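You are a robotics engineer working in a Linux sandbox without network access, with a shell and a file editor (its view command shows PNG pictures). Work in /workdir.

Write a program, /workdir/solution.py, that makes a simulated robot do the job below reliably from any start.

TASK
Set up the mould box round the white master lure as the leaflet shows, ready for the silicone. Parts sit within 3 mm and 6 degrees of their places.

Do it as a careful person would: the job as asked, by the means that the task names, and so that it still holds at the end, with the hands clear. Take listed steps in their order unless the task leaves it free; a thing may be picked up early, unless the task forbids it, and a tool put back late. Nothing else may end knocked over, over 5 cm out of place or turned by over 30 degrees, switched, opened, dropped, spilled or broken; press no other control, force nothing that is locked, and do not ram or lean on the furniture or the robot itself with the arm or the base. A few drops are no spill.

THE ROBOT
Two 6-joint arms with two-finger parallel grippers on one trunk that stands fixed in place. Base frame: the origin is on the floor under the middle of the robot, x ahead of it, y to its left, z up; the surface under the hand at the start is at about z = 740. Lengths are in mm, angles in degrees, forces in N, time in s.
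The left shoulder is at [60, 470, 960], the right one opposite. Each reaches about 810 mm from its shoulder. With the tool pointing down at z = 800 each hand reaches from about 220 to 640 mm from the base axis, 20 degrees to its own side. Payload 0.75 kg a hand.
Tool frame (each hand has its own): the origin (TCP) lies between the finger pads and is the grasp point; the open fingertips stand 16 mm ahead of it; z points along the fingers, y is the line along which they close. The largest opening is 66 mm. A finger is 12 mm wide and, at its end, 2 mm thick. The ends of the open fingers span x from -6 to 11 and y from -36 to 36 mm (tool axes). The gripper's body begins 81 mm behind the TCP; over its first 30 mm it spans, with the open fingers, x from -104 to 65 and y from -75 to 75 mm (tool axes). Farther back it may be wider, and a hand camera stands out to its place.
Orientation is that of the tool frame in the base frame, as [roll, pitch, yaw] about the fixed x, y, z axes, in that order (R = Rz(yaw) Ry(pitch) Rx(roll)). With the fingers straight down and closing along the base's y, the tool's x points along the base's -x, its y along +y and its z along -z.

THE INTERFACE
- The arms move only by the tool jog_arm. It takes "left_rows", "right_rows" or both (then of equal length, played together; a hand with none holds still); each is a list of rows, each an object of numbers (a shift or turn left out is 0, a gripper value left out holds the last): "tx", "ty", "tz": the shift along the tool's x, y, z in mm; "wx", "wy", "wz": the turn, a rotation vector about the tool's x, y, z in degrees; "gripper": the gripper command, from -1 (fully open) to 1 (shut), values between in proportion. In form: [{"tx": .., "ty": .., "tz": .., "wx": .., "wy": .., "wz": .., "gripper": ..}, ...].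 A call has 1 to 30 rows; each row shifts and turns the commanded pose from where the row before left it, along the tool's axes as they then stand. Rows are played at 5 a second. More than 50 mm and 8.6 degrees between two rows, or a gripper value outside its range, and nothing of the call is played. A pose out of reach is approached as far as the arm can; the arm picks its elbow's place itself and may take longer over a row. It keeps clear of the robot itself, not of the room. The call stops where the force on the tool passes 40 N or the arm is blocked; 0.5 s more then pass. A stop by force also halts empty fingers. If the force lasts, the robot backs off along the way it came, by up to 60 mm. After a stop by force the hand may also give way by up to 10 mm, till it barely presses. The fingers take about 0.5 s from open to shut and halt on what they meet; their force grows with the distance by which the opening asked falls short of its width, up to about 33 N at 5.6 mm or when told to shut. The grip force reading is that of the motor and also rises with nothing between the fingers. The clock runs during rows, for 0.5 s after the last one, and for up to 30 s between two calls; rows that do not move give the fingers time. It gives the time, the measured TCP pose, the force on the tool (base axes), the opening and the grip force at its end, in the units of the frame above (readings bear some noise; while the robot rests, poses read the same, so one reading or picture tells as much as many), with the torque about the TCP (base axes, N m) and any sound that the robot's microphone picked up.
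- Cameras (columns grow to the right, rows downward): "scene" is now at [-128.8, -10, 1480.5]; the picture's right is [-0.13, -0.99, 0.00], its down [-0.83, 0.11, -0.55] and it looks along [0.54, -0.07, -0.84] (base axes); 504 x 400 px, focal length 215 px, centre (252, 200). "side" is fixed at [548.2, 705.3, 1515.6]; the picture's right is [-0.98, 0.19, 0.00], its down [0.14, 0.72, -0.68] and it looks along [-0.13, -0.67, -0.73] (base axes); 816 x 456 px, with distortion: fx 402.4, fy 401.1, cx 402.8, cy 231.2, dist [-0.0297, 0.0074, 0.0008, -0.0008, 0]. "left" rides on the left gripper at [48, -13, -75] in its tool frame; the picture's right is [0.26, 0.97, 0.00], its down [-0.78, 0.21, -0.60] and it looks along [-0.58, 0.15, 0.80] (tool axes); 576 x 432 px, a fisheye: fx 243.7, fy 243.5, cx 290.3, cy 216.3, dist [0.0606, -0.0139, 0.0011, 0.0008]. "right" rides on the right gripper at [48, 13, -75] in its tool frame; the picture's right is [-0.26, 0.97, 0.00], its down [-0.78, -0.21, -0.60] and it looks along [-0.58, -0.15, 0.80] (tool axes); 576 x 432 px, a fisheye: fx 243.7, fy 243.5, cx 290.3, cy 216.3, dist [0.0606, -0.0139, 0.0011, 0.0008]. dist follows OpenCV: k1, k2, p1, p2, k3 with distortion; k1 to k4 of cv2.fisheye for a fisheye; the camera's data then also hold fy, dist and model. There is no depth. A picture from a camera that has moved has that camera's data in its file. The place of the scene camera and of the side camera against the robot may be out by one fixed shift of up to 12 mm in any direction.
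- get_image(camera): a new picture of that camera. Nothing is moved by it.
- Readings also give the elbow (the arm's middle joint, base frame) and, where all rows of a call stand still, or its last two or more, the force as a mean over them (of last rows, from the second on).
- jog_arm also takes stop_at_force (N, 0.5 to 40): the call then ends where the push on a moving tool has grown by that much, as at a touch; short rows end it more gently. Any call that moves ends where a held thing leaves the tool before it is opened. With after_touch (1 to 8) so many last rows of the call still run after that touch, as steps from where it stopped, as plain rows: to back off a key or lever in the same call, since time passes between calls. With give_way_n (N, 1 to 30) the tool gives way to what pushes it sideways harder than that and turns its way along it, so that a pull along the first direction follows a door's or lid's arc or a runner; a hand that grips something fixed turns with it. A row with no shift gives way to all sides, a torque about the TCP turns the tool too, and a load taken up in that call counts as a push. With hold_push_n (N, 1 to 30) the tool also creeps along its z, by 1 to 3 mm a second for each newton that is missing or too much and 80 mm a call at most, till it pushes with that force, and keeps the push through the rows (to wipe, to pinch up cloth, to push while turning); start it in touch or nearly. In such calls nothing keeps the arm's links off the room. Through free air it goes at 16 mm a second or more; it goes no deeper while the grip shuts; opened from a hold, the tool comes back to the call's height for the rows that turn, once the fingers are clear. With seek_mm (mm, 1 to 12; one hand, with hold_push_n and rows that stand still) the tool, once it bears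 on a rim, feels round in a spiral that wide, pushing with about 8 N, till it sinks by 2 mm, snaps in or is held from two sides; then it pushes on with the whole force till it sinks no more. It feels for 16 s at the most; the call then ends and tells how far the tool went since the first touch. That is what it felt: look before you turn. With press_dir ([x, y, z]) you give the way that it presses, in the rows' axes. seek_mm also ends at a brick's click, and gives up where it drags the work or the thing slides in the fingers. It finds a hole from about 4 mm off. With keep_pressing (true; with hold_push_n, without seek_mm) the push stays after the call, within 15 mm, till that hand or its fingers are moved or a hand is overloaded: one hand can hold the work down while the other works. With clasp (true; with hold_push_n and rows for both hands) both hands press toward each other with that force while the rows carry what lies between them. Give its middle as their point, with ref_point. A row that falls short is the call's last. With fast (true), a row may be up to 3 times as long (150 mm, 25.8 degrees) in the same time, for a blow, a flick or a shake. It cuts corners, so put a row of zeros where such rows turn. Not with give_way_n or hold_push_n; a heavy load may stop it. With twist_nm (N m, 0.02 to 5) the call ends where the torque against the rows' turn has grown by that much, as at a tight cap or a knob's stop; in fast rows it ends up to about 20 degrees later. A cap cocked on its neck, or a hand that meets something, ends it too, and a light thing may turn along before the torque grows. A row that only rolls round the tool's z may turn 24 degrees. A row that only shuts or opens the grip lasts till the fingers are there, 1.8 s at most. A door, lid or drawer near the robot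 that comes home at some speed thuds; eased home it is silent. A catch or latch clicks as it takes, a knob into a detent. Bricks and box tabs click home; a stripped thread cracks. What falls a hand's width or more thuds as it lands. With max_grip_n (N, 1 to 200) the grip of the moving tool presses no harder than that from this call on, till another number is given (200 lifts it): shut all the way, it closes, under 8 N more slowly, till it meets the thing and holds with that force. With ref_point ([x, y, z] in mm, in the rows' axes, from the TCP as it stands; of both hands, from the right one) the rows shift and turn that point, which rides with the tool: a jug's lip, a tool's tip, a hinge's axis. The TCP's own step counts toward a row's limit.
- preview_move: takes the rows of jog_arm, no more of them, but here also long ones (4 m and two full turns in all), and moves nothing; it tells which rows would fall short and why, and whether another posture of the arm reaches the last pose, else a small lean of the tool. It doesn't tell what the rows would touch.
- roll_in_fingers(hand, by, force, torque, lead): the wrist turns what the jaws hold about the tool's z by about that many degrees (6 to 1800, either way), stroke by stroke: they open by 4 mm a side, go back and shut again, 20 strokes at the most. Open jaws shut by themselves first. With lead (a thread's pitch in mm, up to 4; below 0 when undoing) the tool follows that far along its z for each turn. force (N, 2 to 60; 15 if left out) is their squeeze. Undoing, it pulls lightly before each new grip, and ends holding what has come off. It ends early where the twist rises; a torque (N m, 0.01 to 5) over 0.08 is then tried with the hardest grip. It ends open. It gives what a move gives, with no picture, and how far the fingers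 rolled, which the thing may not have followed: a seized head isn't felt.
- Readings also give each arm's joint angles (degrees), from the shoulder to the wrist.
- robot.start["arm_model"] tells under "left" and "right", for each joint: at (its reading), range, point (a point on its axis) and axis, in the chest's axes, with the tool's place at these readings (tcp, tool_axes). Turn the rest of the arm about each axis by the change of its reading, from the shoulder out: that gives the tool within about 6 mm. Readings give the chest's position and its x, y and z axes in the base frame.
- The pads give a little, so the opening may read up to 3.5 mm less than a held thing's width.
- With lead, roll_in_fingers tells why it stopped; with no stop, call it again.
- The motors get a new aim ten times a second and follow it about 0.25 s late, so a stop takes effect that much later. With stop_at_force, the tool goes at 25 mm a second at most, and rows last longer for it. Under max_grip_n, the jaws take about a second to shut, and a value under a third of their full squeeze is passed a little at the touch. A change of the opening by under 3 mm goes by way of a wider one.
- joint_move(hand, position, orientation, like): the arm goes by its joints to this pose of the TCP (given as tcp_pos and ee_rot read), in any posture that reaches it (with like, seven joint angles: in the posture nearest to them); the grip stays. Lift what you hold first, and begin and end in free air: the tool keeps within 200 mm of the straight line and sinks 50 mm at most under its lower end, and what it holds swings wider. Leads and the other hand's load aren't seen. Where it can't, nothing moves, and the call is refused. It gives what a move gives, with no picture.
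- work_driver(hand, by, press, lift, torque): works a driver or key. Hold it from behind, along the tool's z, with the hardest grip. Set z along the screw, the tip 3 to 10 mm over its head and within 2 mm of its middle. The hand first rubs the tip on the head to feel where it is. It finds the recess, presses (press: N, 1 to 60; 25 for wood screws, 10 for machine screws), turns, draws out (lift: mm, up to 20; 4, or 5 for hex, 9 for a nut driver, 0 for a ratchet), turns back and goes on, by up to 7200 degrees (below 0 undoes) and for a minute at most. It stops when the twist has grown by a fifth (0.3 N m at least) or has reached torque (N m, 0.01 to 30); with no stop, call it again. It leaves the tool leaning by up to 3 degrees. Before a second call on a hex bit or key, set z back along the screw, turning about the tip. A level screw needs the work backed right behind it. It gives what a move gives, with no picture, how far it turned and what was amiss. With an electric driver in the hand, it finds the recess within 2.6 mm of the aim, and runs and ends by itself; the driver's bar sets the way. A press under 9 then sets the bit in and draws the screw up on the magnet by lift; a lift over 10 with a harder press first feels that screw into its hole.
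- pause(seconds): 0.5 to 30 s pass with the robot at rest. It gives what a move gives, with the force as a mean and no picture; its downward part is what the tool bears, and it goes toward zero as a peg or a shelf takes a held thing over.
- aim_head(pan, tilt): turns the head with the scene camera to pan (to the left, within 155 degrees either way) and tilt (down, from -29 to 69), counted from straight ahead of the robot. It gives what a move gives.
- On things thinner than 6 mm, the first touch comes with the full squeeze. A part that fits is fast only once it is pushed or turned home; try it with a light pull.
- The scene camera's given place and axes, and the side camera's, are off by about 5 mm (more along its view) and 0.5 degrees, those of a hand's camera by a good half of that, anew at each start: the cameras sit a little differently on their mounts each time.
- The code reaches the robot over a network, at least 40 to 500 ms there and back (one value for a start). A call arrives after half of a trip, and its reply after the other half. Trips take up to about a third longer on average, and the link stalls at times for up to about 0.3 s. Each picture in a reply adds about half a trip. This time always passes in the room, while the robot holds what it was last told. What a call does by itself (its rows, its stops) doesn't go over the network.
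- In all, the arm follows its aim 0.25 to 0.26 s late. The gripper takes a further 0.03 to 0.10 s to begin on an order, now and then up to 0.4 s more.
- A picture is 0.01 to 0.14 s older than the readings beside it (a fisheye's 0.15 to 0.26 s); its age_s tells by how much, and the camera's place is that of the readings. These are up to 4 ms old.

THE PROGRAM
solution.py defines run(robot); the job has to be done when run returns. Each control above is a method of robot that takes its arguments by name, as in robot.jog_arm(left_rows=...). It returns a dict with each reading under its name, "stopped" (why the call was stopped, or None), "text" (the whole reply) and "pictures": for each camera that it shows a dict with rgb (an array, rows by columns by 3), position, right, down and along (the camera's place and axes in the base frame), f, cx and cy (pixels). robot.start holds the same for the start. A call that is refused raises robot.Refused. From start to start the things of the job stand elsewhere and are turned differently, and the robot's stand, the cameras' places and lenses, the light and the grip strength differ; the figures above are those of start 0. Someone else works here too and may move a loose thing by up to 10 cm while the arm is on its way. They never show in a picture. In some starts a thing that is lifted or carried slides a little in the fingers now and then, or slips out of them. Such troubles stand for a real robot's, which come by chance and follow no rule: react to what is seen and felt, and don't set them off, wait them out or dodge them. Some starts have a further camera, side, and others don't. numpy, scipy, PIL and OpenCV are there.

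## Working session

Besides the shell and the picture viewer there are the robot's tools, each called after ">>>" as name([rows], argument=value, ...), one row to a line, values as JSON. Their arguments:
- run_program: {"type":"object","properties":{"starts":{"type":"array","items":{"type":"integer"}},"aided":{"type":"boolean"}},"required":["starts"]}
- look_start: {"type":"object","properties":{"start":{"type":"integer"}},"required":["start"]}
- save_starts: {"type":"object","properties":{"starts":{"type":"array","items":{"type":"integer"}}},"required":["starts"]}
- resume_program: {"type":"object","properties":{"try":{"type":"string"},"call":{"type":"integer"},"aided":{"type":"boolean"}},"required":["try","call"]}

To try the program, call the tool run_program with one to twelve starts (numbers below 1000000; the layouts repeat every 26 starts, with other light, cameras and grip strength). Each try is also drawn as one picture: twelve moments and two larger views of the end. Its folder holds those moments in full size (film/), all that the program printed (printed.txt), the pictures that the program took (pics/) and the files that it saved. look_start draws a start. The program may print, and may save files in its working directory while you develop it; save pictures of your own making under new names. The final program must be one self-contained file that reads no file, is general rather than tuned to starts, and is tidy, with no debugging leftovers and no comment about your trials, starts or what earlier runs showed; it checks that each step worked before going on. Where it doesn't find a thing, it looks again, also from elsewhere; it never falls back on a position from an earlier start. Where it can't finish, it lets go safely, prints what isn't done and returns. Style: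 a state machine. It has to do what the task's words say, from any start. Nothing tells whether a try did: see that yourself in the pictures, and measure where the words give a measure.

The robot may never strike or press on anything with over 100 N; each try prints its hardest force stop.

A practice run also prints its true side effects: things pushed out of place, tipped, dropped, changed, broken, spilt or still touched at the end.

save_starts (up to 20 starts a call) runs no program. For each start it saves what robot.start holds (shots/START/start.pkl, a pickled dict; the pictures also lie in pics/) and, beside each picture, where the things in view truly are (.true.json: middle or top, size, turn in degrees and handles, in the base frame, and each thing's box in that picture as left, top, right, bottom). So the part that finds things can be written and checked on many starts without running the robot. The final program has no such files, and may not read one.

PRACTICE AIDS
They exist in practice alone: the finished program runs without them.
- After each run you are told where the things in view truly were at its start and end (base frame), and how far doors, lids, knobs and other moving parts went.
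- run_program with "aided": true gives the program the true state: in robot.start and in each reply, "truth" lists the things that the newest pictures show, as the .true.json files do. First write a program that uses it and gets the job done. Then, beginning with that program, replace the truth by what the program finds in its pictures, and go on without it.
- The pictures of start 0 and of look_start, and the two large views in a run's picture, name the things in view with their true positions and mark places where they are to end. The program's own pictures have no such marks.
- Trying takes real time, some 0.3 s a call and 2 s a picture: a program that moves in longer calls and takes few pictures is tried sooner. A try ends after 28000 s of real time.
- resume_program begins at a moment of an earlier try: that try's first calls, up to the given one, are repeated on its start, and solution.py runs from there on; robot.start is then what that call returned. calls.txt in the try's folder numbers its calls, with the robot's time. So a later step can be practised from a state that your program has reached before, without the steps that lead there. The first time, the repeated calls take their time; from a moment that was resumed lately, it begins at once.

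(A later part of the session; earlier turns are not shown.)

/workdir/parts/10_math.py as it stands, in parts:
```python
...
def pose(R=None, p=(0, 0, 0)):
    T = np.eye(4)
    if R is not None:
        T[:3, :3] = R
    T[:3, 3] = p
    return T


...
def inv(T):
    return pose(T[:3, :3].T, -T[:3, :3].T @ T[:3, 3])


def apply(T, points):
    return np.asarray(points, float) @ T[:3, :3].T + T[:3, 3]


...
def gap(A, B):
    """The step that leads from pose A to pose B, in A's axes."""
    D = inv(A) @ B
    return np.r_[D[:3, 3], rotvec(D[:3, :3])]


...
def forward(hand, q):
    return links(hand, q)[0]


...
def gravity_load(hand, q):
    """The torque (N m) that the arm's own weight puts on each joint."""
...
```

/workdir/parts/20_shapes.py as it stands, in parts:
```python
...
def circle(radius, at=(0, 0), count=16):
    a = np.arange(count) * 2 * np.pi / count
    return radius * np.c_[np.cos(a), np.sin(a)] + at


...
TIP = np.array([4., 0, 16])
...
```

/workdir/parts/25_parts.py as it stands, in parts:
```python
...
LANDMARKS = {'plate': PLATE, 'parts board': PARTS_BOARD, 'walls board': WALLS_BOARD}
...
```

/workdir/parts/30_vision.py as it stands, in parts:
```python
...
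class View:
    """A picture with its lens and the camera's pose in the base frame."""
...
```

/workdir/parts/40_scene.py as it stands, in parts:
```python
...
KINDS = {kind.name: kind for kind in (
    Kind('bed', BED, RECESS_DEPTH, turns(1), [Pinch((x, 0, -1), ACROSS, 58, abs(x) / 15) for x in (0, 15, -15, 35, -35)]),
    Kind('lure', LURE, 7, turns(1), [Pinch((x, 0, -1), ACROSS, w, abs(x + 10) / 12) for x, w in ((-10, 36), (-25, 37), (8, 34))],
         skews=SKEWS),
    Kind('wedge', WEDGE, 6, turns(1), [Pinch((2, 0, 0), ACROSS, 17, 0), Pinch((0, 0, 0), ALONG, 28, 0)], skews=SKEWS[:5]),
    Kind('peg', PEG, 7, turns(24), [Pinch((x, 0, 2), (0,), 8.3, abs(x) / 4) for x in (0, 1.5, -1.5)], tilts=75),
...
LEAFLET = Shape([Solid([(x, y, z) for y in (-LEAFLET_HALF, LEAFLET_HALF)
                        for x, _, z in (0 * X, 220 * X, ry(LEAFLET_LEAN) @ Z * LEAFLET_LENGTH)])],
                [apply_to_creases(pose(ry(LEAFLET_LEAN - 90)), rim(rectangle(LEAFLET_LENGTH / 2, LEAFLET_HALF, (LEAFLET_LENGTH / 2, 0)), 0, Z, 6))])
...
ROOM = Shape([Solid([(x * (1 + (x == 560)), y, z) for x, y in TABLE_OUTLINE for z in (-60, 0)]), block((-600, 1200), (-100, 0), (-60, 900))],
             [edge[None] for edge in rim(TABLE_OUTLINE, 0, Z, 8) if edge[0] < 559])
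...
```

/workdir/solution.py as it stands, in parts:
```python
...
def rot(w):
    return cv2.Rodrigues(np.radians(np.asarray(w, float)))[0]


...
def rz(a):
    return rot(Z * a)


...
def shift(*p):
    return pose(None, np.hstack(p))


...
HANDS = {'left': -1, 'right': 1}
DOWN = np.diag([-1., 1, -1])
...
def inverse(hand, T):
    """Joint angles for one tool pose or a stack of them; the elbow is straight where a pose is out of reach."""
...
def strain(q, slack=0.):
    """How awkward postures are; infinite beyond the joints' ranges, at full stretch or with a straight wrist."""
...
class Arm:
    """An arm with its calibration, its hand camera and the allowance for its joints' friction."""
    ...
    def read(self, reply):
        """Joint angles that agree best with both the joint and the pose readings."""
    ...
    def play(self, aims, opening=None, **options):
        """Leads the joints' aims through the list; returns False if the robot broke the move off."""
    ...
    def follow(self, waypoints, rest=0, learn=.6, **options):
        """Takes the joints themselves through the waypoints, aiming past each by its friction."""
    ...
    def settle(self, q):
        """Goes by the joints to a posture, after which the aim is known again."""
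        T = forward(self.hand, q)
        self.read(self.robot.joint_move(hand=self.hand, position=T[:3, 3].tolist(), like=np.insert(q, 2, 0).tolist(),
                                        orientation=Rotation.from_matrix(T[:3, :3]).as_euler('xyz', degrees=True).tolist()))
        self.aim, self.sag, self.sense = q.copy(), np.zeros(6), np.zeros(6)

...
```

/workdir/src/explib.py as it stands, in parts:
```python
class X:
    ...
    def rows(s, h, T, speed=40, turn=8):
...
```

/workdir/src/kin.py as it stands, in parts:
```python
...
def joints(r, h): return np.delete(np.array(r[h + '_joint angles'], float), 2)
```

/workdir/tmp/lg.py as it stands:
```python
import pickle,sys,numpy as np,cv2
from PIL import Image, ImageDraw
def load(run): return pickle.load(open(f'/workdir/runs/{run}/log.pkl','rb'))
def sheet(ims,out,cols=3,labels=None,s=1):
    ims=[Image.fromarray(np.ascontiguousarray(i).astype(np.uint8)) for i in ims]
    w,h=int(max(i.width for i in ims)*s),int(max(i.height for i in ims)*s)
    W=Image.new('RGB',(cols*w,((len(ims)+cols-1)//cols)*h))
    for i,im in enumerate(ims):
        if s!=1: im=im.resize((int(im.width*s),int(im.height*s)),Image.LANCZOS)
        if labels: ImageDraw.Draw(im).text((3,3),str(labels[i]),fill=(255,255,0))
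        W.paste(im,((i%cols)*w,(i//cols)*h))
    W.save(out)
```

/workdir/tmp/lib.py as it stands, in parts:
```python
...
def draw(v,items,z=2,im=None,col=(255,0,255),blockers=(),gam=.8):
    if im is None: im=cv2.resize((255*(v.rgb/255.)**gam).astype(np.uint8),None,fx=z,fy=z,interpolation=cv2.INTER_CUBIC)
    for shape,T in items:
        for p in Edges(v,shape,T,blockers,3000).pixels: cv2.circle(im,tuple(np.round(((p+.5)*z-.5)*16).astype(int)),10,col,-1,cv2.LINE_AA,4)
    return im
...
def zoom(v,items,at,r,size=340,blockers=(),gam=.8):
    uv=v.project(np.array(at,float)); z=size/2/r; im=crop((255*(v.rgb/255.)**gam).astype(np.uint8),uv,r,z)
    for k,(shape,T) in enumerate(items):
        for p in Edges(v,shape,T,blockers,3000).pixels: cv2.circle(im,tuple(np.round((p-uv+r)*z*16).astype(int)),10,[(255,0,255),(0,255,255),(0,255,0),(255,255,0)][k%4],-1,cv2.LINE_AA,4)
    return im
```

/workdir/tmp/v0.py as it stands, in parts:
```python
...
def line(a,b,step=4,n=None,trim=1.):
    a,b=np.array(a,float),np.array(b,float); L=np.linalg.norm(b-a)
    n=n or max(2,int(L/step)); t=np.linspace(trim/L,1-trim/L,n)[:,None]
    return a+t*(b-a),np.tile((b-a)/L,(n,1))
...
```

```bash
cd /workdir && cat > tmp/ev.py <<'EOF'
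"""usage: ev.py RUN p1 p2 ... [z=zoom r=radius]  -> tmp/a.png : logged views with the fits drawn"""
import sys; sys.path.insert(0,'/workdir/tmp')
from lib import *
class FakeArm:
    def __init__(s,hand,mount,tint): s.hand,s.mount,s.tint=hand,mount,tint
    def place_view(s,v): return v
SH={n:k.shape for n,k in KINDS.items()}|LANDMARKS|{'room':ROOM,'leaflet':LEAFLET}
def events(run): return pickle.load(open(f'/workdir/runs/{run}/ev.pkl','rb'))
def mkview(e):
    _,n,hand,joints,opening,P,mount,tint,jpg,(f,c,d),truth=e
    v=View(dict(rgb=cv2.imdecode(jpg,1),f=f[0],fy=f[1],cx=c[0],cy=c[1],model='fisheye',dist=d,right=P[:3,0],down=P[:3,1],along=P[:3,2],position=P[:3,3]))
    v.arm,v.joints,v.opening,v.mount,v.n,v.truth=FakeArm(hand,mount,tint),joints,opening,mount,n,truth
    return v
def views_of(ev): return {e[1]:e for e in ev if e[0]=='view'}
def show(spec,out='/workdir/tmp/a.png',r=None,cols=3,plain=False,size=480):
    ims,labs=[],[]
    for run,ns in spec:
        ev=events(run); V=views_of(ev)
        for n in ns:
            if n not in V: continue
            v=mkview(V[n]); last={}
            for e in ev:
                if e[0]=='match' and e[1]==n and e[2]: last[e[2]]=e
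            items=[] if plain else [(SH[k],v.pose@inv(e[7])@e[4]) for k,e in last.items()]
            if r: ims.append(zoom(v,items,apply(v.tool,TIP),r,size))
            else:
                im=None
                for i,it in enumerate(items): im=draw(v,[it],1,im,[(255,0,255),(0,255,255),(0,255,0),(255,255,0)][i%4])
                ims.append(im if im is not None else draw(v,[],1))
            labs.append(f'{run} p{n} {v.arm.hand} '+' '.join('%s %.2f/%d'%(k,e[5],e[6]) for k,e in last.items()))
    sheet(ims,out,cols,labs)
if __name__=='__main__':
    spec,kw=[],{}
    for a in sys.argv[1:]:
        if '=' in a: k,x=a.split('='); kw[k]=eval(x)
        elif 'start' in a: spec.append((a,[]))
        else: spec[-1][1].append(int(a))
    show(spec,**kw)
EOF
python3 tmp/ev.py 010_start5 20 21 010_start8 19 20 010_start0 21 25
```

```text
(no output)
```

View /workdir/tmp/a.png

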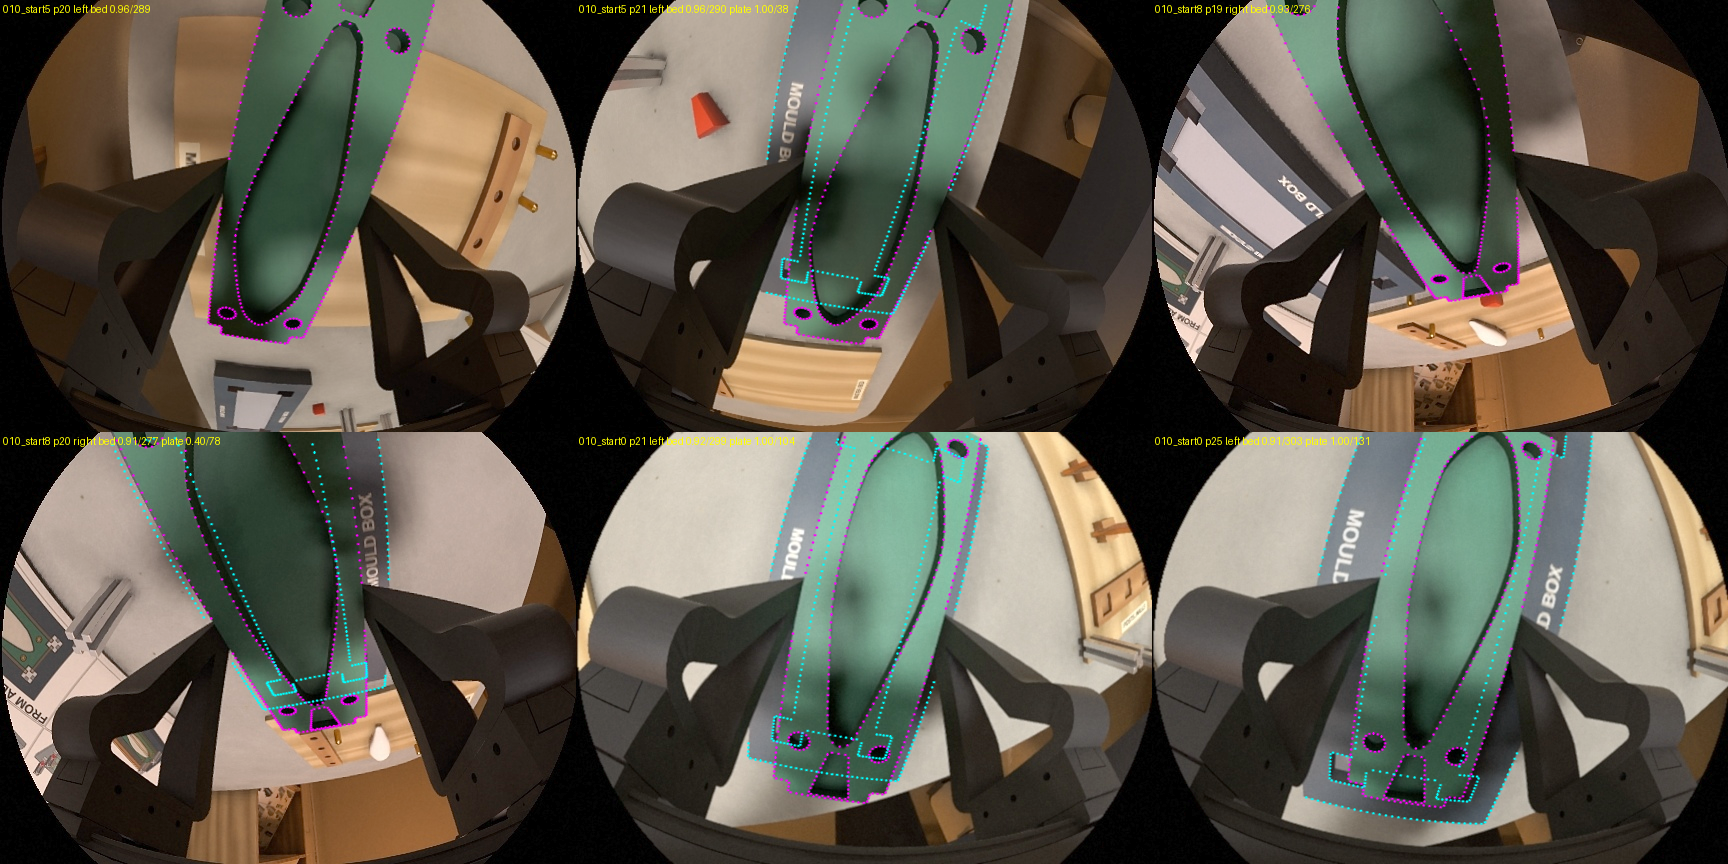

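```bash
cd /workdir && mkdir -p exp && cat > exp/e7.py <<'EOF'
import pickle
def run(robot):
    arms=[Arm(robot,h) for h in HANDS]; L=[]
    rng=np.random.default_rng(int(abs(robot.start['left_tcp_pos'][0])*10))
    for a in arms: a.settle(a.home)
    for a in arms:
        s=HANDS[a.hand]
        def log(tag,goal,sense): L.append((a.hand,tag,goal.copy(),a.aim.copy(),a.joints.copy(),np.array(sense,float),a.reply['clock']))
        for k in range(5):
            while True:
                T=pose(rot(np.r_[rng.normal(size=2)*16,0])@rz(rng.uniform(-180,180))@DOWN,(rng.uniform(300,560),-s*rng.uniform(-60,400),865))
                if strain(inverse(a.hand,T))<1 and strain(inverse(a.hand,shift(0,0,45)@T))<1.5 and T[2,2]<-.82 and T[0,3]<520: break
            q=inverse(a.hand,shift(0,0,45)@T); a.follow([q],rest=1); log('far',q,a.sense)
            sense=np.sign(inverse(a.hand,shift(0,0,-5)@T)-inverse(a.hand,T))
            for i in range(9):
                G=shift(*rng.uniform(-1.5,1.5,2),0)@T; g=inverse(a.hand,G)
                m=np.array([.4,.7,.6,.6,.6,.6])*(1 if i<6 else .5)
                back=g-sense*m
                a.follow([back,back,g],rest=1+(i%2),learn=.6); log('place%d'%(i>=6),g,sense)
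                if i==2:
                    a.read(robot.pause(seconds=2)); log('pause',g,sense)
                if i==4:
                    a.play([a.aim]*2); log('zero',g,sense)
            for dz in (-4,-8,-16):
                g=inverse(a.hand,shift(0,0,dz)@G); a.follow([g],rest=1,learn=0); log('down',g,a.sense)
            for dz in (-14,-12,-10):
                g=inverse(a.hand,shift(0,0,dz)@G); a.follow([g],rest=1,learn=0); log('up',g,a.sense)
            q=inverse(a.hand,shift(0,0,45)@T); a.follow([q],rest=1); log('far',q,a.sense)
            if k%2: a.settle(a.joints); log('settle',a.aim,a.sense)
        a.follow([a.home])
    pickle.dump(L,open('e7.pkl','wb'))
EOF
cat parts/[1-5]*.py exp/e7.py > solution.py; python3 -m py_compile solution.py
```

```text
(no output)
```

>>> run_program(starts=[0,5,8])

```text
start 0: the program ran to its end; ended at 347 s after 200 calls; force stops 0; side effects: none; picture: runs/011_start0/film.png
truly, at the start (base frame, mm): mould plate middle [434.0, -88.0, 751.0], turned 149.0 degrees; parting bed middle [428.0, 194.0, 757.0], turned -38.0 degrees; master lure middle [657.0, 262.0, 749.0], turned -94.0 degrees; sprue wedge middle [520.0, 436.0, 750.0], turned -47.0 degrees; brass key peg middle [624.0, 387.0, 750.0], turned 13.0 degrees; brass key peg middle [286.0, 145.0, 750.0], turned -148.0 degrees; brass key peg middle [427.0, 386.0, 759.0], turned -154.0 degrees; brass key peg middle [612.0, -20.0, 750.0], turned 73.0 degrees; grooved corner post middle [275.0, -436.0, 771.0], turned -167.0 degrees; grooved corner post middle [651.0, -303.0, 750.0], turned -153.0 degrees; grooved corner post middle [329.0, -302.0, 780.0], turned -87.0 degrees; grooved corner post middle [659.0, -342.0, 771.0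], turned 110.0 degrees; long mould wall middle [579.0, -389.0, 777.0], turned -83.0 degrees; long mould wall middle [515.0, -397.0, 777.0], turned -83.0 degrees; short mould wall middle [443.0, -351.0, 777.0], turned -83.0 degrees; short mould wall middle [457.0, -460.0, 777.0], turned -83.0 degrees
truly, at the end (base frame, mm): mould plate middle [434.0, -88.0, 751.0], turned 149.0 degrees; parting bed middle [428.0, 194.0, 757.0], turned -38.0 degrees; master lure middle [657.0, 262.0, 749.0], turned -94.0 degrees; sprue wedge middle [520.0, 436.0, 750.0], turned -47.0 degrees; brass key peg middle [624.0, 387.0, 750.0], turned 13.0 degrees; brass key peg middle [286.0, 145.0, 750.0], turned -148.0 degrees; brass key peg middle [427.0, 386.0, 759.0], turned -154.0 degrees; brass key peg middle [612.0, -20.0, 750.0], turned 73.0 degrees; grooved corner post middle [275.0, -436.0, 771.0], turned -167.0 degrees; grooved corner post middle [651.0, -303.0, 750.0], turned -153.0 degrees; grooved corner post middle [329.0, -302.0, 780.0], turned -87.0 degrees; grooved corner post middle [659.0, -342.0, 771.0], turned 110.0 degrees; long mould wall middle [579.0, -389.0, 777.0], turned -83.0 degrees; long mould wall middle [515.0, -397.0, 777.0], turned -83.0 degrees; short mould wall middle [443.0, -351.0, 777.0], turned -83.0 degrees; short mould wall middle [457.0, -460.0, 777.0], turned -83.0 degrees

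start 5: the program ran to its end; ended at 344 s after 199 calls; force stops 0; side effects: none; picture: runs/011_start5/film.png
truly, at the start (base frame, mm): mould plate middle [346.0, -80.0, 751.0], turned -95.0 degrees; parting bed middle [366.0, 312.0, 757.0], turned 82.0 degrees; master lure middle [513.0, 129.0, 753.0], turned 113.0 degrees; sprue wedge middle [459.0, -92.0, 750.0], turned 119.0 degrees; brass key peg middle [574.0, 309.0, 759.0], turned 148.0 degrees; brass key peg middle [574.0, 358.0, 759.0], turned -169.0 degrees; brass key peg middle [610.0, 95.0, 750.0], turned 105.0 degrees; brass key peg middle [610.0, 143.0, 750.0], turned 157.0 degrees; grooved corner post middle [428.0, -520.0, 771.0], turned -174.0 degrees; grooved corner post middle [515.0, -124.0, 771.0], turned 73.0 degrees; grooved corner post middle [625.0, -196.0, 771.0], turned -68.0 degrees; grooved corner post middle [496.0, -449.0, 780.0], turned -53.0 degrees; long mould wall middle [597.0, -361.0, 777.0], turned -90.0 degrees; long mould wall middle [532.0, -360.0, 777.0], turned -90.0 degrees; short mould wall middle [467.0, -305.0, 777.0], turned -90.0 degrees; short mould wall middle [467.0, -415.0, 777.0], turned -90.0 degrees
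truly, at the end (base frame, mm): mould plate middle [346.0, -80.0, 751.0], turned -95.0 degrees; parting bed middle [366.0, 312.0, 757.0], turned 82.0 degrees; master lure middle [513.0, 129.0, 753.0], turned 113.0 degrees; sprue wedge middle [459.0, -92.0, 750.0], turned 119.0 degrees; brass key peg middle [574.0, 309.0, 759.0], turned 148.0 degrees; brass key peg middle [574.0, 358.0, 759.0], turned -169.0 degrees; brass key peg middle [610.0, 95.0, 750.0], turned 105.0 degrees; brass key peg middle [610.0, 143.0, 750.0], turned 157.0 degrees; grooved corner post middle [428.0, -520.0, 771.0], turned -174.0 degrees; grooved corner post middle [515.0, -124.0, 771.0], turned 73.0 degrees; grooved corner post middle [625.0, -196.0, 771.0], turned -68.0 degrees; grooved corner post middle [496.0, -449.0, 780.0], turned -53.0 degrees; long mould wall middle [597.0, -361.0, 777.0], turned -90.0 degrees; long mould wall middle [532.0, -360.0, 777.0], turned -90.0 degrees; short mould wall middle [467.0, -305.0, 777.0], turned -90.0 degrees; short mould wall middle [467.0, -415.0, 777.0], turned -90.0 degrees

start 8: the program ran to its end; ended at 394 s after 201 calls; force stops 0; side effects: none; picture: runs/011_start8/film.png
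truly, at the start (base frame, mm): mould plate middle [472.0, -35.0, 751.0], turned -93.0 degrees; parting bed middle [331.0, -25.0, 748.0], turned 75.0 degrees; master lure middle [430.0, 307.0, 758.0], turned -88.0 degrees; sprue wedge middle [374.0, 174.0, 759.0], turned -77.0 degrees; brass key peg middle [380.0, 120.0, 750.0], turned -20.0 degrees; brass key peg middle [355.0, 383.0, 759.0], turned 45.0 degrees; brass key peg middle [487.0, 225.0, 759.0], turned -155.0 degrees; brass key peg middle [457.0, 128.0, 750.0], turned 101.0 degrees; grooved corner post middle [599.0, -56.0, 771.0], turned 148.0 degrees; grooved corner post middle [575.0, -226.0, 771.0], turned 154.0 degrees; grooved corner post middle [408.0, -464.0, 780.0], turned 95.0 degrees; grooved corner post middle [481.0, -522.0, 750.0], turned 4.0 degrees; long mould wall middle [568.0, -363.0, 777.0], turned -90.0 degrees; long mould wall middle [503.0, -363.0, 777.0], turned -90.0 degrees; short mould wall middle [438.0, -308.0, 777.0], turned -90.0 degrees; short mould wall middle [438.0, -418.0, 777.0], turned -90.0 degrees
truly, at the end (base frame, mm): mould plate middle [472.0, -35.0, 751.0], turned -93.0 degrees; parting bed middle [331.0, -25.0, 748.0], turned 75.0 degrees; master lure middle [430.0, 307.0, 758.0], turned -88.0 degrees; sprue wedge middle [374.0, 174.0, 759.0], turned -77.0 degrees; brass key peg middle [380.0, 120.0, 750.0], turned -20.0 degrees; brass key peg middle [355.0, 383.0, 759.0], turned 45.0 degrees; brass key peg middle [487.0, 225.0, 759.0], turned -155.0 degrees; brass key peg middle [457.0, 128.0, 750.0], turned 101.0 degrees; grooved corner post middle [599.0, -56.0, 771.0], turned 148.0 degrees; grooved corner post middle [575.0, -226.0, 771.0], turned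 154.0 degrees; grooved corner post middle [408.0, -464.0, 780.0], turned 95.0 degrees; grooved corner post middle [481.0, -522.0, 750.0], turned 4.0 degrees; long mould wall middle [568.0, -363.0, 777.0], turned -90.0 degrees; long mould wall middle [503.0, -363.0, 777.0], turned -90.0 degrees; short mould wall middle [438.0, -308.0, 777.0], turned -90.0 degrees; short mould wall middle [438.0, -418.0, 777.0], turned -90.0 degrees
```

```bash
cd /workdir && cat > tmp/e7.py <<'EOF'
import sys; sys.path.insert(0,'/workdir/tmp')
from lib import *
np.set_printoptions(precision=2,floatmode='fixed')
L=pickle.load(open('runs/011_start0/e7.pkl','rb'))
for h,tag,g,aim,q,s,c in L[:42]:
    d=apply(forward(h,q),TIP)-apply(forward(h,g),TIP)
    print(h[0],'%-7s'%tag,s.astype(int),'e',q-aim,'miss',q-g,'tip',d.round(1))
for st in (0,5,8):
    L=pickle.load(open(f'runs/011_start{st}/e7.pkl','rb'))
    for h in HANDS:
        out=[]
        for tag in ('far','place0','place1','down','up'):
            D=[apply(forward(h,q),TIP)-apply(forward(h,g),TIP) for i,(hh,t,g,aim,q,s,c) in enumerate(L) if hh==h and t==tag and (tag=='far' or L[i-1][1]!='far')]
            out.append('%s %s'%(tag,np.sqrt((np.array(D)**2).mean(0))))
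        print(st,h,*out)
EOF
python3 tmp/e7.py
```

```text
l far     [ 1  1  1  1 -1  1] e [-0.03 -0.08 -0.16 -0.23  0.53 -0.06] miss [ 0.12  0.84  0.14 -0.11  0.33  0.08] tip [-3.30 -0.80 -6.10]
l place0  [ 0  1  1  1 -1 -1] e [-0.02  0.03  0.04  0.16  0.03 -0.21] miss [-0.24  0.45  0.26  0.34 -0.37 -0.40] tip [-0.80  2.10 -3.60]
l place0  [ 0  1  1  1 -1 -1] e [-0.27  0.25 -0.22  0.37  0.52 -0.85] miss [-0.05  0.39 -0.16  0.35  0.34 -0.80] tip [-0.30 -1.00 -1.30]
l place0  [ 0  1  1  1 -1 -1] e [-0.02 -0.07  0.06 -0.02 -0.15 -0.19] miss [ 0.23 -0.16  0.21 -0.26 -0.53  0.34] tip [-0.30  0.30 -0.20]
l pause   [ 0  1  1  1 -1 -1] e [-0.01 -0.05  0.16 -0.02 -0.14 -0.19] miss [ 0.24 -0.14  0.32 -0.25 -0.53  0.34] tip [-1.10  0.30 -0.80]
l place0  [ 0  1  1  1 -1 -1] e [ 0.14  0.13  0.00  0.48  0.01 -0.62] miss [-0.04  0.14  0.03  0.40 -0.06 -0.29] tip [ 0.10 -0.10 -0.60]
l place0  [ 0  1  1  1 -1 -1] e [ 0.20 -0.13  0.17 -0.05 -0.06  0.06] miss [ 0.04 -0.20  0.19 -0.37 -0.09  0.56] tip [-1.00  0.50 -0.00]
l zero    [ 0  1  1  1 -1 -1] e [ 0.17 -0.10  0.18 -0.05 -0.01  0.05] miss [ 0.01 -0.17  0.19 -0.37 -0.04  0.55] tip [-1.20  0.60 -0.20]
l place0  [ 0  1  1  1 -1 -1] e [-0.21 -0.07  0.17  0.50  0.00 -0.48] miss [-0.10 -0.03  0.06  0.40  0.02 -0.31] tip [0.00 0.10 0.20]
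l place1  [ 0  1  1  1 -1 -1] e [ 0.06  0.02  0.13 -0.35 -0.09  0.25] miss [ 0.23  0.09 -0.01 -0.69 -0.08  0.60] tip [-0.90 -0.30 -1.10]
l place1  [ 0  1  1  1 -1 -1] e [ 0.17 -0.20  0.27 -0.13  0.02  0.15] miss [-0.10 -0.19  0.13 -0.05  0.08  0.14] tip [-0.70  0.60  0.40]
l place1  [ 0  1  1  1 -1 -1] e [-0.03 -0.20  0.02 -0.75  0.25  0.45] miss [ 0.06 -0.07 -0.20 -0.65  0.26  0.36] tip [ 0.10 -0.30  0.80]
l down    [-1  1  1  1 -1 -1] e [ 0.30 -0.16 -0.30 -1.49  0.39  1.31] miss [ 0.06  0.01 -0.39 -1.00  0.24  1.00] tip [ 1.10 -0.10  1.00]
l down    [-1  1  1  1 -1 -1] e [ 0.30 -0.09 -0.36 -1.43  0.39  1.23] miss [ 0.06  0.07 -0.46 -0.93  0.25  0.93] tip [ 1.50 -0.30  1.00]
l down    [-1  1  1  1 -1 -1] e [ 0.15 -0.17 -0.35 -1.70  0.39  1.67] miss [-0.09 -0.01 -0.44 -1.20  0.24  1.36] tip [1.70 0.80 1.20]
l up      [ 1 -1  1  1 -1 -1] e [ 0.25  1.56 -0.03 -0.16 -0.33  0.53] miss [ 0.31 -0.07 -0.12  0.34 -0.48  0.22] tip [ 2.00 -1.00  1.30]
l up      [-1 -1  1 -1  1  1] e [ 0.41  1.62  0.10 -0.28 -0.13  0.42] miss [ 0.17 -0.01  0.00 -0.03  0.12  0.39] tip [-0.70 -1.20 -0.00]
l up      [-1 -1 -1 -1  1  1] e [ 0.24  1.64  0.63 -0.38 -0.15  0.62] miss [-0.01  0.02 -0.27 -0.13  0.11  0.59] tip [ 1.50 -0.30  1.00]
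l far     [-1 -1 -1 -1  1  1] e [ 0.24  1.61  0.48 -0.28 -0.02 -0.01] miss [-0.01  0.09 -0.41 -0.03  0.24 -0.04] tip [ 1.70 -0.60  1.60]
l far     [ 1  1 -1 -1  1 -1] e [-0.10 -0.03  0.72 -0.09 -0.18  0.54] miss [-0.04 -0.00  0.08  0.18 -0.07  0.25] tip [-0.20 -0.10 -0.20]
l place0  [ 0  1  1  1 -1 -1] e [ 0.06  0.15 -0.34 -0.48  0.39  0.39] miss [-0.16  0.15 -0.24 -0.07  0.14 -0.05] tip [ 1.40  0.30 -0.00]
l place0  [ 0  1  1  1 -1 -1] e [ 0.04  0.08 -0.42 -0.51  0.59  0.75] miss [ 0.22 -0.00 -0.17 -0.06  0.26  0.34] tip [-0.90 -1.20  0.70]
l place0  [ 0  1  1  1 -1 -1] e [ 0.32 -0.13 -0.33 -0.57  0.51  0.64] miss [ 0.07 -0.21  0.02 -0.09  0.03  0.03] tip [-0.10 -0.20  1.20]
l pause   [ 0  1  1  1 -1 -1] e [ 0.30 -0.08 -0.24 -0.51  0.44  0.61] miss [ 0.05 -0.16  0.11 -0.03 -0.04 -0.00] tip [-0.40  0.10  0.50]
l place0  [ 0  1  1  1 -1 -1] e [ 0.05  0.16 -0.54 -0.39  0.53  0.61] miss [ 0.05  0.20 -0.20  0.14  0.03 -0.02] tip [ 0.20 -1.10 -0.30]
l place0  [ 0  1  1  1 -1 -1] e [-0.03 -0.04 -0.32 -0.40  0.67  0.48] miss [-0.05 -0.12  0.15  0.05  0.14 -0.14] tip [-0.90  0.90  0.10]
l zero    [ 0  1  1  1 -1 -1] e [-0.02 -0.03 -0.26 -0.39  0.62  0.48] miss [-0.04 -0.11  0.20  0.05  0.10 -0.14] tip [-1.10  1.00 -0.20]
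l place0  [ 0  1  1  1 -1 -1] e [ 0.08  0.03 -0.15 -0.41  0.21  0.42] miss [-0.21  0.03  0.23  0.01 -0.39 -0.11] tip [ 1.10  1.40 -1.10]
l place1  [ 0  1  1  1 -1 -1] e [ 0.18  0.07 -0.32 -0.47  0.29  0.51] miss [ 0.32  0.05 -0.09 -0.05 -0.08  0.04] tip [-0.80 -1.80  0.10]
l place1  [ 0  1  1  1 -1 -1] e [ 0.22  0.18 -0.26 -0.44  0.07  0.48] miss [-0.13  0.13  0.03  0.01 -0.26 -0.02] tip [ 1.10  0.50 -0.90]
l place1  [ 0  1  1  1 -1 -1] e [ 0.11  0.04 -0.07 -0.01  0.08  0.22] miss [-0.17 -0.08  0.20  0.43 -0.09 -0.26] tip [-0.30  0.50 -0.10]
l down    [ 1  1  1 -1 -1 -1] e [-0.08  0.06 -0.19  0.21  0.42  0.12] miss [ 0.05 -0.02 -0.04  0.16  0.30 -0.21] tip [-1.20 -0.30  0.30]
l down    [-1  1  1  1 -1 -1] e [ 0.13  0.25 -0.31 -0.09  0.47 -0.12] miss [-0.04  0.17 -0.16  0.10  0.35 -0.45] tip [-0.50  0.00 -0.40]
l down    [ 1  1  1  1 -1 -1] e [-0.09  0.22 -0.23  0.12  0.23  0.10] miss [ 0.04  0.14 -0.08  0.30  0.12 -0.22] tip [-0.70 -0.80 -0.40]
l up      [-1 -1  1 -1  1  1] e [ 0.15  2.00 -0.07  0.32  0.02 -0.26] miss [-0.02 -0.10  0.08  0.27  0.30 -0.31] tip [-1.50  0.20  0.40]
l up      [-1 -1 -1 -1  1  1] e [ 0.12  1.89  0.44 -0.03  0.12  0.16] miss [-0.05 -0.22 -0.21 -0.08  0.40  0.11] tip [ 0.50 -0.20  2.20]
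l up      [ 1 -1  1 -1 -1  1] e [-0.16  2.08 -0.27  0.00  0.33  0.08] miss [-0.03 -0.02 -0.12 -0.05  0.21  0.04] tip [0.20 0.00 0.60]
l far     [ 1 -1 -1 -1  1  1] e [-0.11  1.75  0.76  0.23 -0.08 -0.15] miss [ 0.01 -0.29  0.11  0.17  0.20 -0.19] tip [-1.20  0.10  1.40]
l settle  [0 0 0 0 0 0] e [ 0.03  0.05 -0.05 -0.23  0.09  0.12] miss [ 0.03  0.05 -0.05 -0.23  0.09  0.12] tip [ 0.10  0.40 -0.30]
l far     [ 1  1 -1 -1  1  1] e [-0.14  0.55  0.45 -0.12 -0.15 -0.12] miss [ 0.01  1.07 -0.05 -0.24  0.05  0.02] tip [-0.40  1.50 -9.70]
l place0  [ 0  1  1  1 -1 -1] e [-0.15  0.15  0.24 -0.06  0.08  0.03] miss [-0.01  0.18  0.57  0.20 -0.15 -0.12] tip [-2.40  1.30 -4.30]
l place0  [ 0  1  1  1 -1 -1] e [-0.10  0.13  0.75 -0.14 -0.39  0.28] miss [ 0.05  0.05  0.74 -0.00 -0.53  0.20] tip [-1.60  1.00 -4.20]
0 left far [1.61 0.94 4.25] place0 [0.86 0.89 1.10] place1 [0.94 0.97 1.34] down [0.93 0.65 0.70] up [1.04 0.80 1.10]
0 right far [1.25 1.22 4.62] place0 [0.66 0.67 0.91] place1 [0.93 0.61 1.32] down [1.14 1.17 1.99] up [0.79 0.61 1.45]
5 left far [1.46 1.06 3.70] place0 [0.61 0.63 0.85] place1 [0.39 0.76 0.67] down [0.50 0.45 0.64] up [0.54 0.65 1.00]
5 right far [1.65 1.16 5.20] place0 [0.86 0.81 1.16] place1 [0.59 0.91 1.00] down [0.91 0.64 1.51] up [0.69 0.50 0.94]
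8 left far [1.83 0.67 4.58] place0 [0.78 0.85 0.95] place1 [0.62 0.95 0.96] down [0.57 0.47 0.94] up [0.45 0.62 0.78]
8 right far [1.16 1.64 4.87] place0 [0.70 0.96 1.23] place1 [0.62 0.68 0.87] down [0.45 0.54 0.88] up [1.14 0.87 2.05]
```

```bash
cd /workdir && cat > tmp/e7b.py <<'EOF'
import sys; sys.path.insert(0,'/workdir/tmp')
from lib import *
np.set_printoptions(precision=2,floatmode='fixed')
C=[];Q=[]
for st in (0,5,8):
    L=pickle.load(open(f'runs/011_start{st}/e7.pkl','rb'))
    for h in HANDS:
        grp=[];rows=[]
        for hh,t,g,aim,q,s,c in L:
            if hh!=h: continue
            if t.startswith('place'): grp.append((g,aim,q,s))
            elif t=='down' and grp:
                e=np.array([q-a for g,a,q,s in grp]); d=np.array([gap(forward(h,a),forward(h,q)) for g,a,q,s in grp])
                R=forward(h,grp[0][1])[:3,:3]
                C.append(np.c_[(d-d.mean(0))[:,:3]@R.T,(d-d.mean(0))[:,3:]@R.T]); Q.append(e-e.mean(0))
                ups=None
                rows.append((grp[0][3],e.mean(0),gravity_load(h,grp[0][0]),grp[0][0])); grp=[]
        ups=[q-aim for hh,t,g,aim,q,s,c in L if hh==h and t=='up']
        for k,(s,e,gl,g) in enumerate(rows): print(st,h[0],s.astype(int),e,'load',gl[1:3],gl[4:5],'up-e1 %.2f'%np.mean([u[1] for u in ups[3*k+1:3*k+3]]),'q5 %.0f'%g[4])
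C=np.vstack(C);Q=np.vstack(Q)
print(C.std(0));print(np.corrcoef(C.T));print(Q.std(0));print(np.corrcoef(Q.T))
print('lag1',[round(np.corrcoef(C[1:,i],C[:-1,i])[0,1],2) for i in range(6)])
EOF
python3 tmp/e7b.py; head -12 runs/011_start0/calls.txt | cut -c1-300
```

```text
0 l [ 0  1  1  1 -1 -1] [ 0.00 -0.03  0.07  0.02  0.06 -0.16] load [3.66 2.50] [-0.05] up-e1 1.63 q5 27
0 l [ 0  1  1  1 -1 -1] [ 0.12  0.06 -0.31 -0.41  0.37  0.50] load [5.05 2.78] [-0.04] up-e1 1.99 q5 44
0 l [ 0  1  1  1 -1 -1] [-0.01  0.27  0.32 -0.17  0.03  0.15] load [8.47 3.48] [0.07] up-e1 2.78 q5 77
0 l [ 0  1  1 -1 -1  1] [-0.04  0.13 -0.10  0.35  0.10 -0.40] load [5.45 2.73] [-0.11] up-e1 2.19 q5 64
0 l [ 0  1  1  1 -1 -1] [ 0.01 -0.02  0.04 -0.18  0.06  0.19] load [4.06 2.83] [0.21] up-e1 1.82 q5 37
0 r [ 0  1  1  1 -1 -1] [-0.01  0.12  0.08 -0.15  0.06  0.04] load [6.54 3.15] [0.11] up-e1 2.40 q5 60
0 r [ 0  1  1 -1 -1  1] [ 0.10  0.01  0.14  0.16  0.13 -0.10] load [6.51 2.96] [-0.10] up-e1 2.26 q5 62
0 r [ 0  1  1  1 -1 -1] [-0.02  0.12  0.04 -0.32  0.21  0.16] load [7.10 3.09] [-0.05] up-e1 2.40 q5 68
0 r [ 0  1  1  1 -1 -1] [ 0.00  0.29  0.45 -0.25 -0.15  0.22] load [8.95 3.38] [-0.13] up-e1 3.12 q5 89
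0 r [ 0  1  1  1 -1 -1] [-0.11  0.27 -0.05 -0.26  0.10 -0.06] load [6.36 2.87] [-0.08] up-e1 2.46 q5 52
5 l [ 0  1  1  1 -1 -1] [ 0.01  0.27 -0.27 -0.22  0.28  0.18] load [7.83 3.15] [-0.14] up-e1 2.85 q5 89
5 l [ 0  1  1  1 -1 -1] [-0.04  0.04 -0.20 -0.36  0.11  0.12] load [5.48 2.67] [-0.15] up-e1 1.98 q5 63
5 l [ 0  1  1 -1 -1  1] [ 0.02 -0.12 -0.07  0.26  0.24 -0.31] load [4.78 2.75] [-0.04] up-e1 1.82 q5 51
5 l [ 0  1  1 -1 -1  1] [ 0.09 -0.11  0.17  0.05  0.12 -0.06] load [6.29 3.08] [0.09] up-e1 2.28 q5 52
5 l [ 0  1  1  1 -1 -1] [-0.05  0.13 -0.17 -0.18  0.03  0.03] load [5.98 2.59] [-0.24] up-e1 2.21 q5 72
5 r [ 0  1  1  1 -1 -1] [ 0.10 -0.10 -0.12 -0.22  0.27  0.33] load [3.37 2.88] [0.30] up-e1 1.51 q5 35
5 r [ 0  1  1  1 -1  1] [ 0.06  0.19  0.03 -0.05  0.14 -0.20] load [7.84 3.12] [-0.18] up-e1 2.69 q5 90
5 r [ 0  1  1  1 -1  1] [-0.05  0.35  0.24 -0.08 -0.10 -0.18] load [8.63 3.21] [-0.23] up-e1 3.19 q5 105
5 r [ 0  1  1 -1 -1  1] [ 0.00  0.25  0.09  0.15 -0.11 -0.19] load [7.56 3.14] [-0.15] up-e1 2.78 q5 70
5 r [ 0  1  1  1 -1 -1] [-0.03  0.05  0.19 -0.06  0.07 -0.00] load [6.94 3.21] [0.18] up-e1 2.60 q5 40
8 l [ 0  1  1  1 -1  1] [-0.03  0.24 -0.13 -0.11  0.05 -0.10] load [7.28 2.83] [-0.33] up-e1 2.68 q5 91
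8 l [ 0  1  1 -1 -1  1] [-0.12  0.22 -0.18  0.12  0.16 -0.11] load [5.97 2.97] [0.06] up-e1 2.22 q5 39
8 l [ 0  1  1 -1 -1  1] [ 0.05  0.11 -0.03  0.27  0.18 -0.04] load [5.80 2.93] [0.03] up-e1 2.20 q5 28
8 l [ 0  1  1  1 -1 -1] [-0.04  0.19 -0.01 -0.27 -0.08  0.10] load [7.26 2.96] [-0.28] up-e1 2.51 q5 78
8 l [ 0  1  1 -1 -1  1] [-0.07  0.26  0.01  0.24  0.12 -0.25] load [8.25 3.47] [0.10] up-e1 2.70 q5 73
8 r [ 0  1  1  1 -1 -1] [-0.04  0.17 -0.12  0.04  0.22 -0.06] load [4.98 3.00] [0.35] up-e1 2.13 q5 26
8 r [ 0  1  1  1 -1 -1] [-0.10  0.15 -0.08 -0.10  0.17  0.11] load [4.90 2.77] [-0.01] up-e1 2.17 q5 46
8 r [ 0  1  1 -1 -1  1] [-0.05  0.06  0.20  0.13 -0.00 -0.17] load [7.50 3.20] [-0.04] up-e1 2.68 q5 65
8 r [ 0  1  1  1 -1  1] [ 0.07  0.68 -0.21 -0.07  0.20 -0.26] load [9.15 3.40] [-0.12] up-e1 1.77 q5 104
8 r [ 0  1  1  1 -1 -1] [-0.05  0.23  0.00 -0.24  0.23  0.14] load [7.57 3.46] [0.28] up-e1 2.49 q5 46
[0.72 0.87 0.80 0.12 0.12 0.15]
[[ 1.00 -0.09  0.26 -0.06 -0.14 -0.08]
 [-0.09  1.00 -0.04  0.18  0.03  0.47]
 [ 0.26 -0.04  1.00 -0.00 -0.33 -0.12]
 [-0.06  0.18 -0.00  1.00 -0.01  0.03]
 [-0.14  0.03 -0.33 -0.01  1.00  0.01]
 [-0.08  0.47 -0.12  0.03  0.01  1.00]]
[0.13 0.14 0.20 0.17 0.19 0.21]
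[[ 1.00  0.08 -0.02 -0.13 -0.09  0.34]
 [ 0.08  1.00 -0.65  0.07  0.43 -0.06]
 [-0.02 -0.65  1.00  0.09 -0.82 -0.01]
 [-0.13  0.07  0.09  1.00 -0.11 -0.71]
 [-0.09  0.43 -0.82 -0.11  1.00 -0.00]
 [ 0.34 -0.06 -0.01 -0.71 -0.00  1.00]]
lag1 [np.float64(-0.16), np.float64(-0.04), np.float64(0.07), np.float64(-0.03), np.float64(-0.11), np.float64(-0.2)]
1 2.0 s joint_move
2 3.6 s joint_move
3 9.2 s jog_arm
4 10.8 s jog_arm
5 12.8 s jog_arm
6 14.6 s jog_arm
7 17.2 s pause
8 19.2 s jog_arm
9 21.0 s jog_arm
10 22.0 s jog_arm
11 24.0 s jog_arm
12 25.8 s jog_arm
```

```bash
cd /workdir && cat > tmp/e7c.py <<'EOF'
import sys; sys.path.insert(0,'/workdir/tmp')
from lib import *
np.set_printoptions(precision=2,floatmode='fixed')
C=[];P=[];S=[];D=[]
for st in (0,5,8):
    L=pickle.load(open(f'runs/011_start{st}/e7.pkl','rb'))
    for h in HANDS:
        grp=[]
        for hh,t,g,aim,q,s,c in L:
            if hh!=h: continue
            if t.startswith('place'): grp.append((g,aim,q,s))
            elif t=='down' and grp:
                d=np.array([forward(h,q)[:3,3]-forward(h,a)[:3,3] for g,a,q,s in grp])
                p=np.array([forward(h,a)[:3,3] for g,a,q,s in grp])
                C.append((d-d.mean(0))[1:]); P.append(p[1:]); S.append((p-p.mean(0))[1:]); D.append(np.diff(p,axis=0)); grp=[]
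                if st==0: print(C[-1].T[:2].round(1).tolist())
C,P,S,D=map(np.vstack,(C,P,S,D))
for i in range(3):
    ps=1/np.arange(.15,2.5,.0002); a=np.abs(np.exp(2j*np.pi*P[:,i]/ps[:,None])@C[:,i])/np.sqrt((C[:,i]**2).sum()*len(C))
    print(i,'best period',ps[a.argmax()],a.max(),'kurt',(C[:,i]**4).mean()/C[:,i].var()**2,'corr aim',np.corrcoef(S[:,i],C[:,i])[0,1],'step',np.corrcoef(D[:,i],C[:,i])[0,1])
EOF
python3 tmp/e7c.py
```

```text
[[1.0, 0.8, 0.4, -0.6, 0.4, -0.5, -1.4, -0.4], [0.0, 0.6, -1.2, -0.7, 0.8, 0.4, -0.6, 0.6]]
[[0.4, -0.9, 0.9, -0.1, -0.1, 0.1, 0.1, -0.7], [0.4, -0.7, -0.4, 0.9, 0.6, -0.4, -0.6, -0.2]]
[[0.3, -0.4, -0.1, -0.9, 0.3, 1.1, -1.6, 0.2], [0.9, -1.3, 0.4, -1.0, -0.1, 1.6, -0.4, -0.6]]
[[-0.6, -0.3, 0.7, -0.6, -0.7, 0.3, 0.5, 0.8], [-0.0, 1.1, 1.6, 0.0, -0.6, -0.4, -0.4, -1.0]]
[[-0.1, 0.1, 0.2, -0.3, 0.6, -1.0, -0.6, 1.0], [-0.2, 0.4, -0.5, -0.7, -0.6, 1.0, 0.1, 0.2]]
[[-0.4, 1.3, 0.9, -0.8, 0.9, -1.8, 0.6, -0.1], [1.1, -0.7, -0.2, 0.3, -1.5, 0.2, -1.2, -0.4]]
[[0.4, 0.0, 0.7, -0.3, -0.4, -0.1, -0.5, 0.2], [-1.0, 0.8, -0.3, 0.1, 0.4, 0.0, 0.1, -0.6]]
[[-0.2, 0.8, -0.4, -0.3, -0.6, -0.1, -0.4, 0.6], [1.4, -0.4, 2.0, 0.0, -1.2, -0.4, 1.4, -1.1]]
[[2.0, 1.3, 1.4, -1.4, -1.4, -0.6, -1.5, 0.1], [-0.1, -1.2, -0.4, 1.6, 1.1, -0.9, 1.1, -1.4]]
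[[0.2, -0.8, 0.4, -0.2, -0.1, -0.5, -0.6, 0.8], [0.1, 0.9, -1.5, 0.2, -0.4, 0.5, 0.9, -0.9]]
0 best period 4.849660523763299 0.18799338742268953 kurt 2.9626280237001077 corr aim -0.5044093345728698 step -0.5358565620651946
1 best period 5.370569280343687 0.179483775727 kurt 2.519182997353549 corr aim -0.6748626143932486 step -0.6435658784485008
2 best period 1.0048231511253776 0.13071171187621852 kurt 4.2421905057939036 corr aim -0.04192849792915734 step -0.07155119967149415
```

```bash
cd /workdir && cat > tmp/e7d.py <<'EOF'
import sys; sys.path.insert(0,'/workdir/tmp')
from lib import *
np.set_printoptions(precision=2,floatmode='fixed')
DA=[];DQ=[];TG=[]
for st in (0,5,8):
    L=pickle.load(open(f'runs/011_start{st}/e7.pkl','rb'))
    for a,b in zip(L,L[1:]):
        if b[1].startswith('place') and a[1]!='far': DA.append((b[3]-a[3])*np.where(b[5],b[5],1)); DQ.append((b[4]-a[4])*np.where(b[5],b[5],1)); TG.append(b[1])
DA,DQ,TG=map(np.array,(DA,DQ,TG))
im=np.full((600,1800,3),255,np.uint8)
for j in range(6):
    print(j,np.polyfit(DA[:,j],DQ[:,j],1),DA[:,j].std(),(DQ[:,j]-DA[:,j]).std())
    o=np.array([150+300*j,150]); cv2.line(im,tuple(o+(-140,140)),tuple(o+(140,-140)),(200,200,200)); cv2.line(im,tuple(o+(-140,0)),tuple(o+(140,0)),(200,200,200)); cv2.line(im,tuple(o+(0,-140)),tuple(o+(0,140)),(200,200,200))
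    for a,q,t in zip(DA[:,j],DQ[:,j],TG): cv2.circle(im,tuple((o+(a*130,-q*130)).astype(int)),2,(255,0,0) if t=='place0' else (0,0,255),-1)
cv2.imwrite('tmp/a.png',im[:300])
EOF
python3 tmp/e7d.py
```

```text
0 [ 0.68 -0.00] 0.43729532658834447 0.19224307547045272
1 [ 1.22 -0.02] 0.2720218874953421 0.200194427643322
2 [1.15 0.01] 0.4471366387390232 0.306996334501006
3 [1.77 0.00] 0.134221090704038 0.2324763767047144
4 [1.48 0.01] 0.24183179455989803 0.2873126709906937
5 [1.43 0.00] 0.24448729289576873 0.28333638547022366
```

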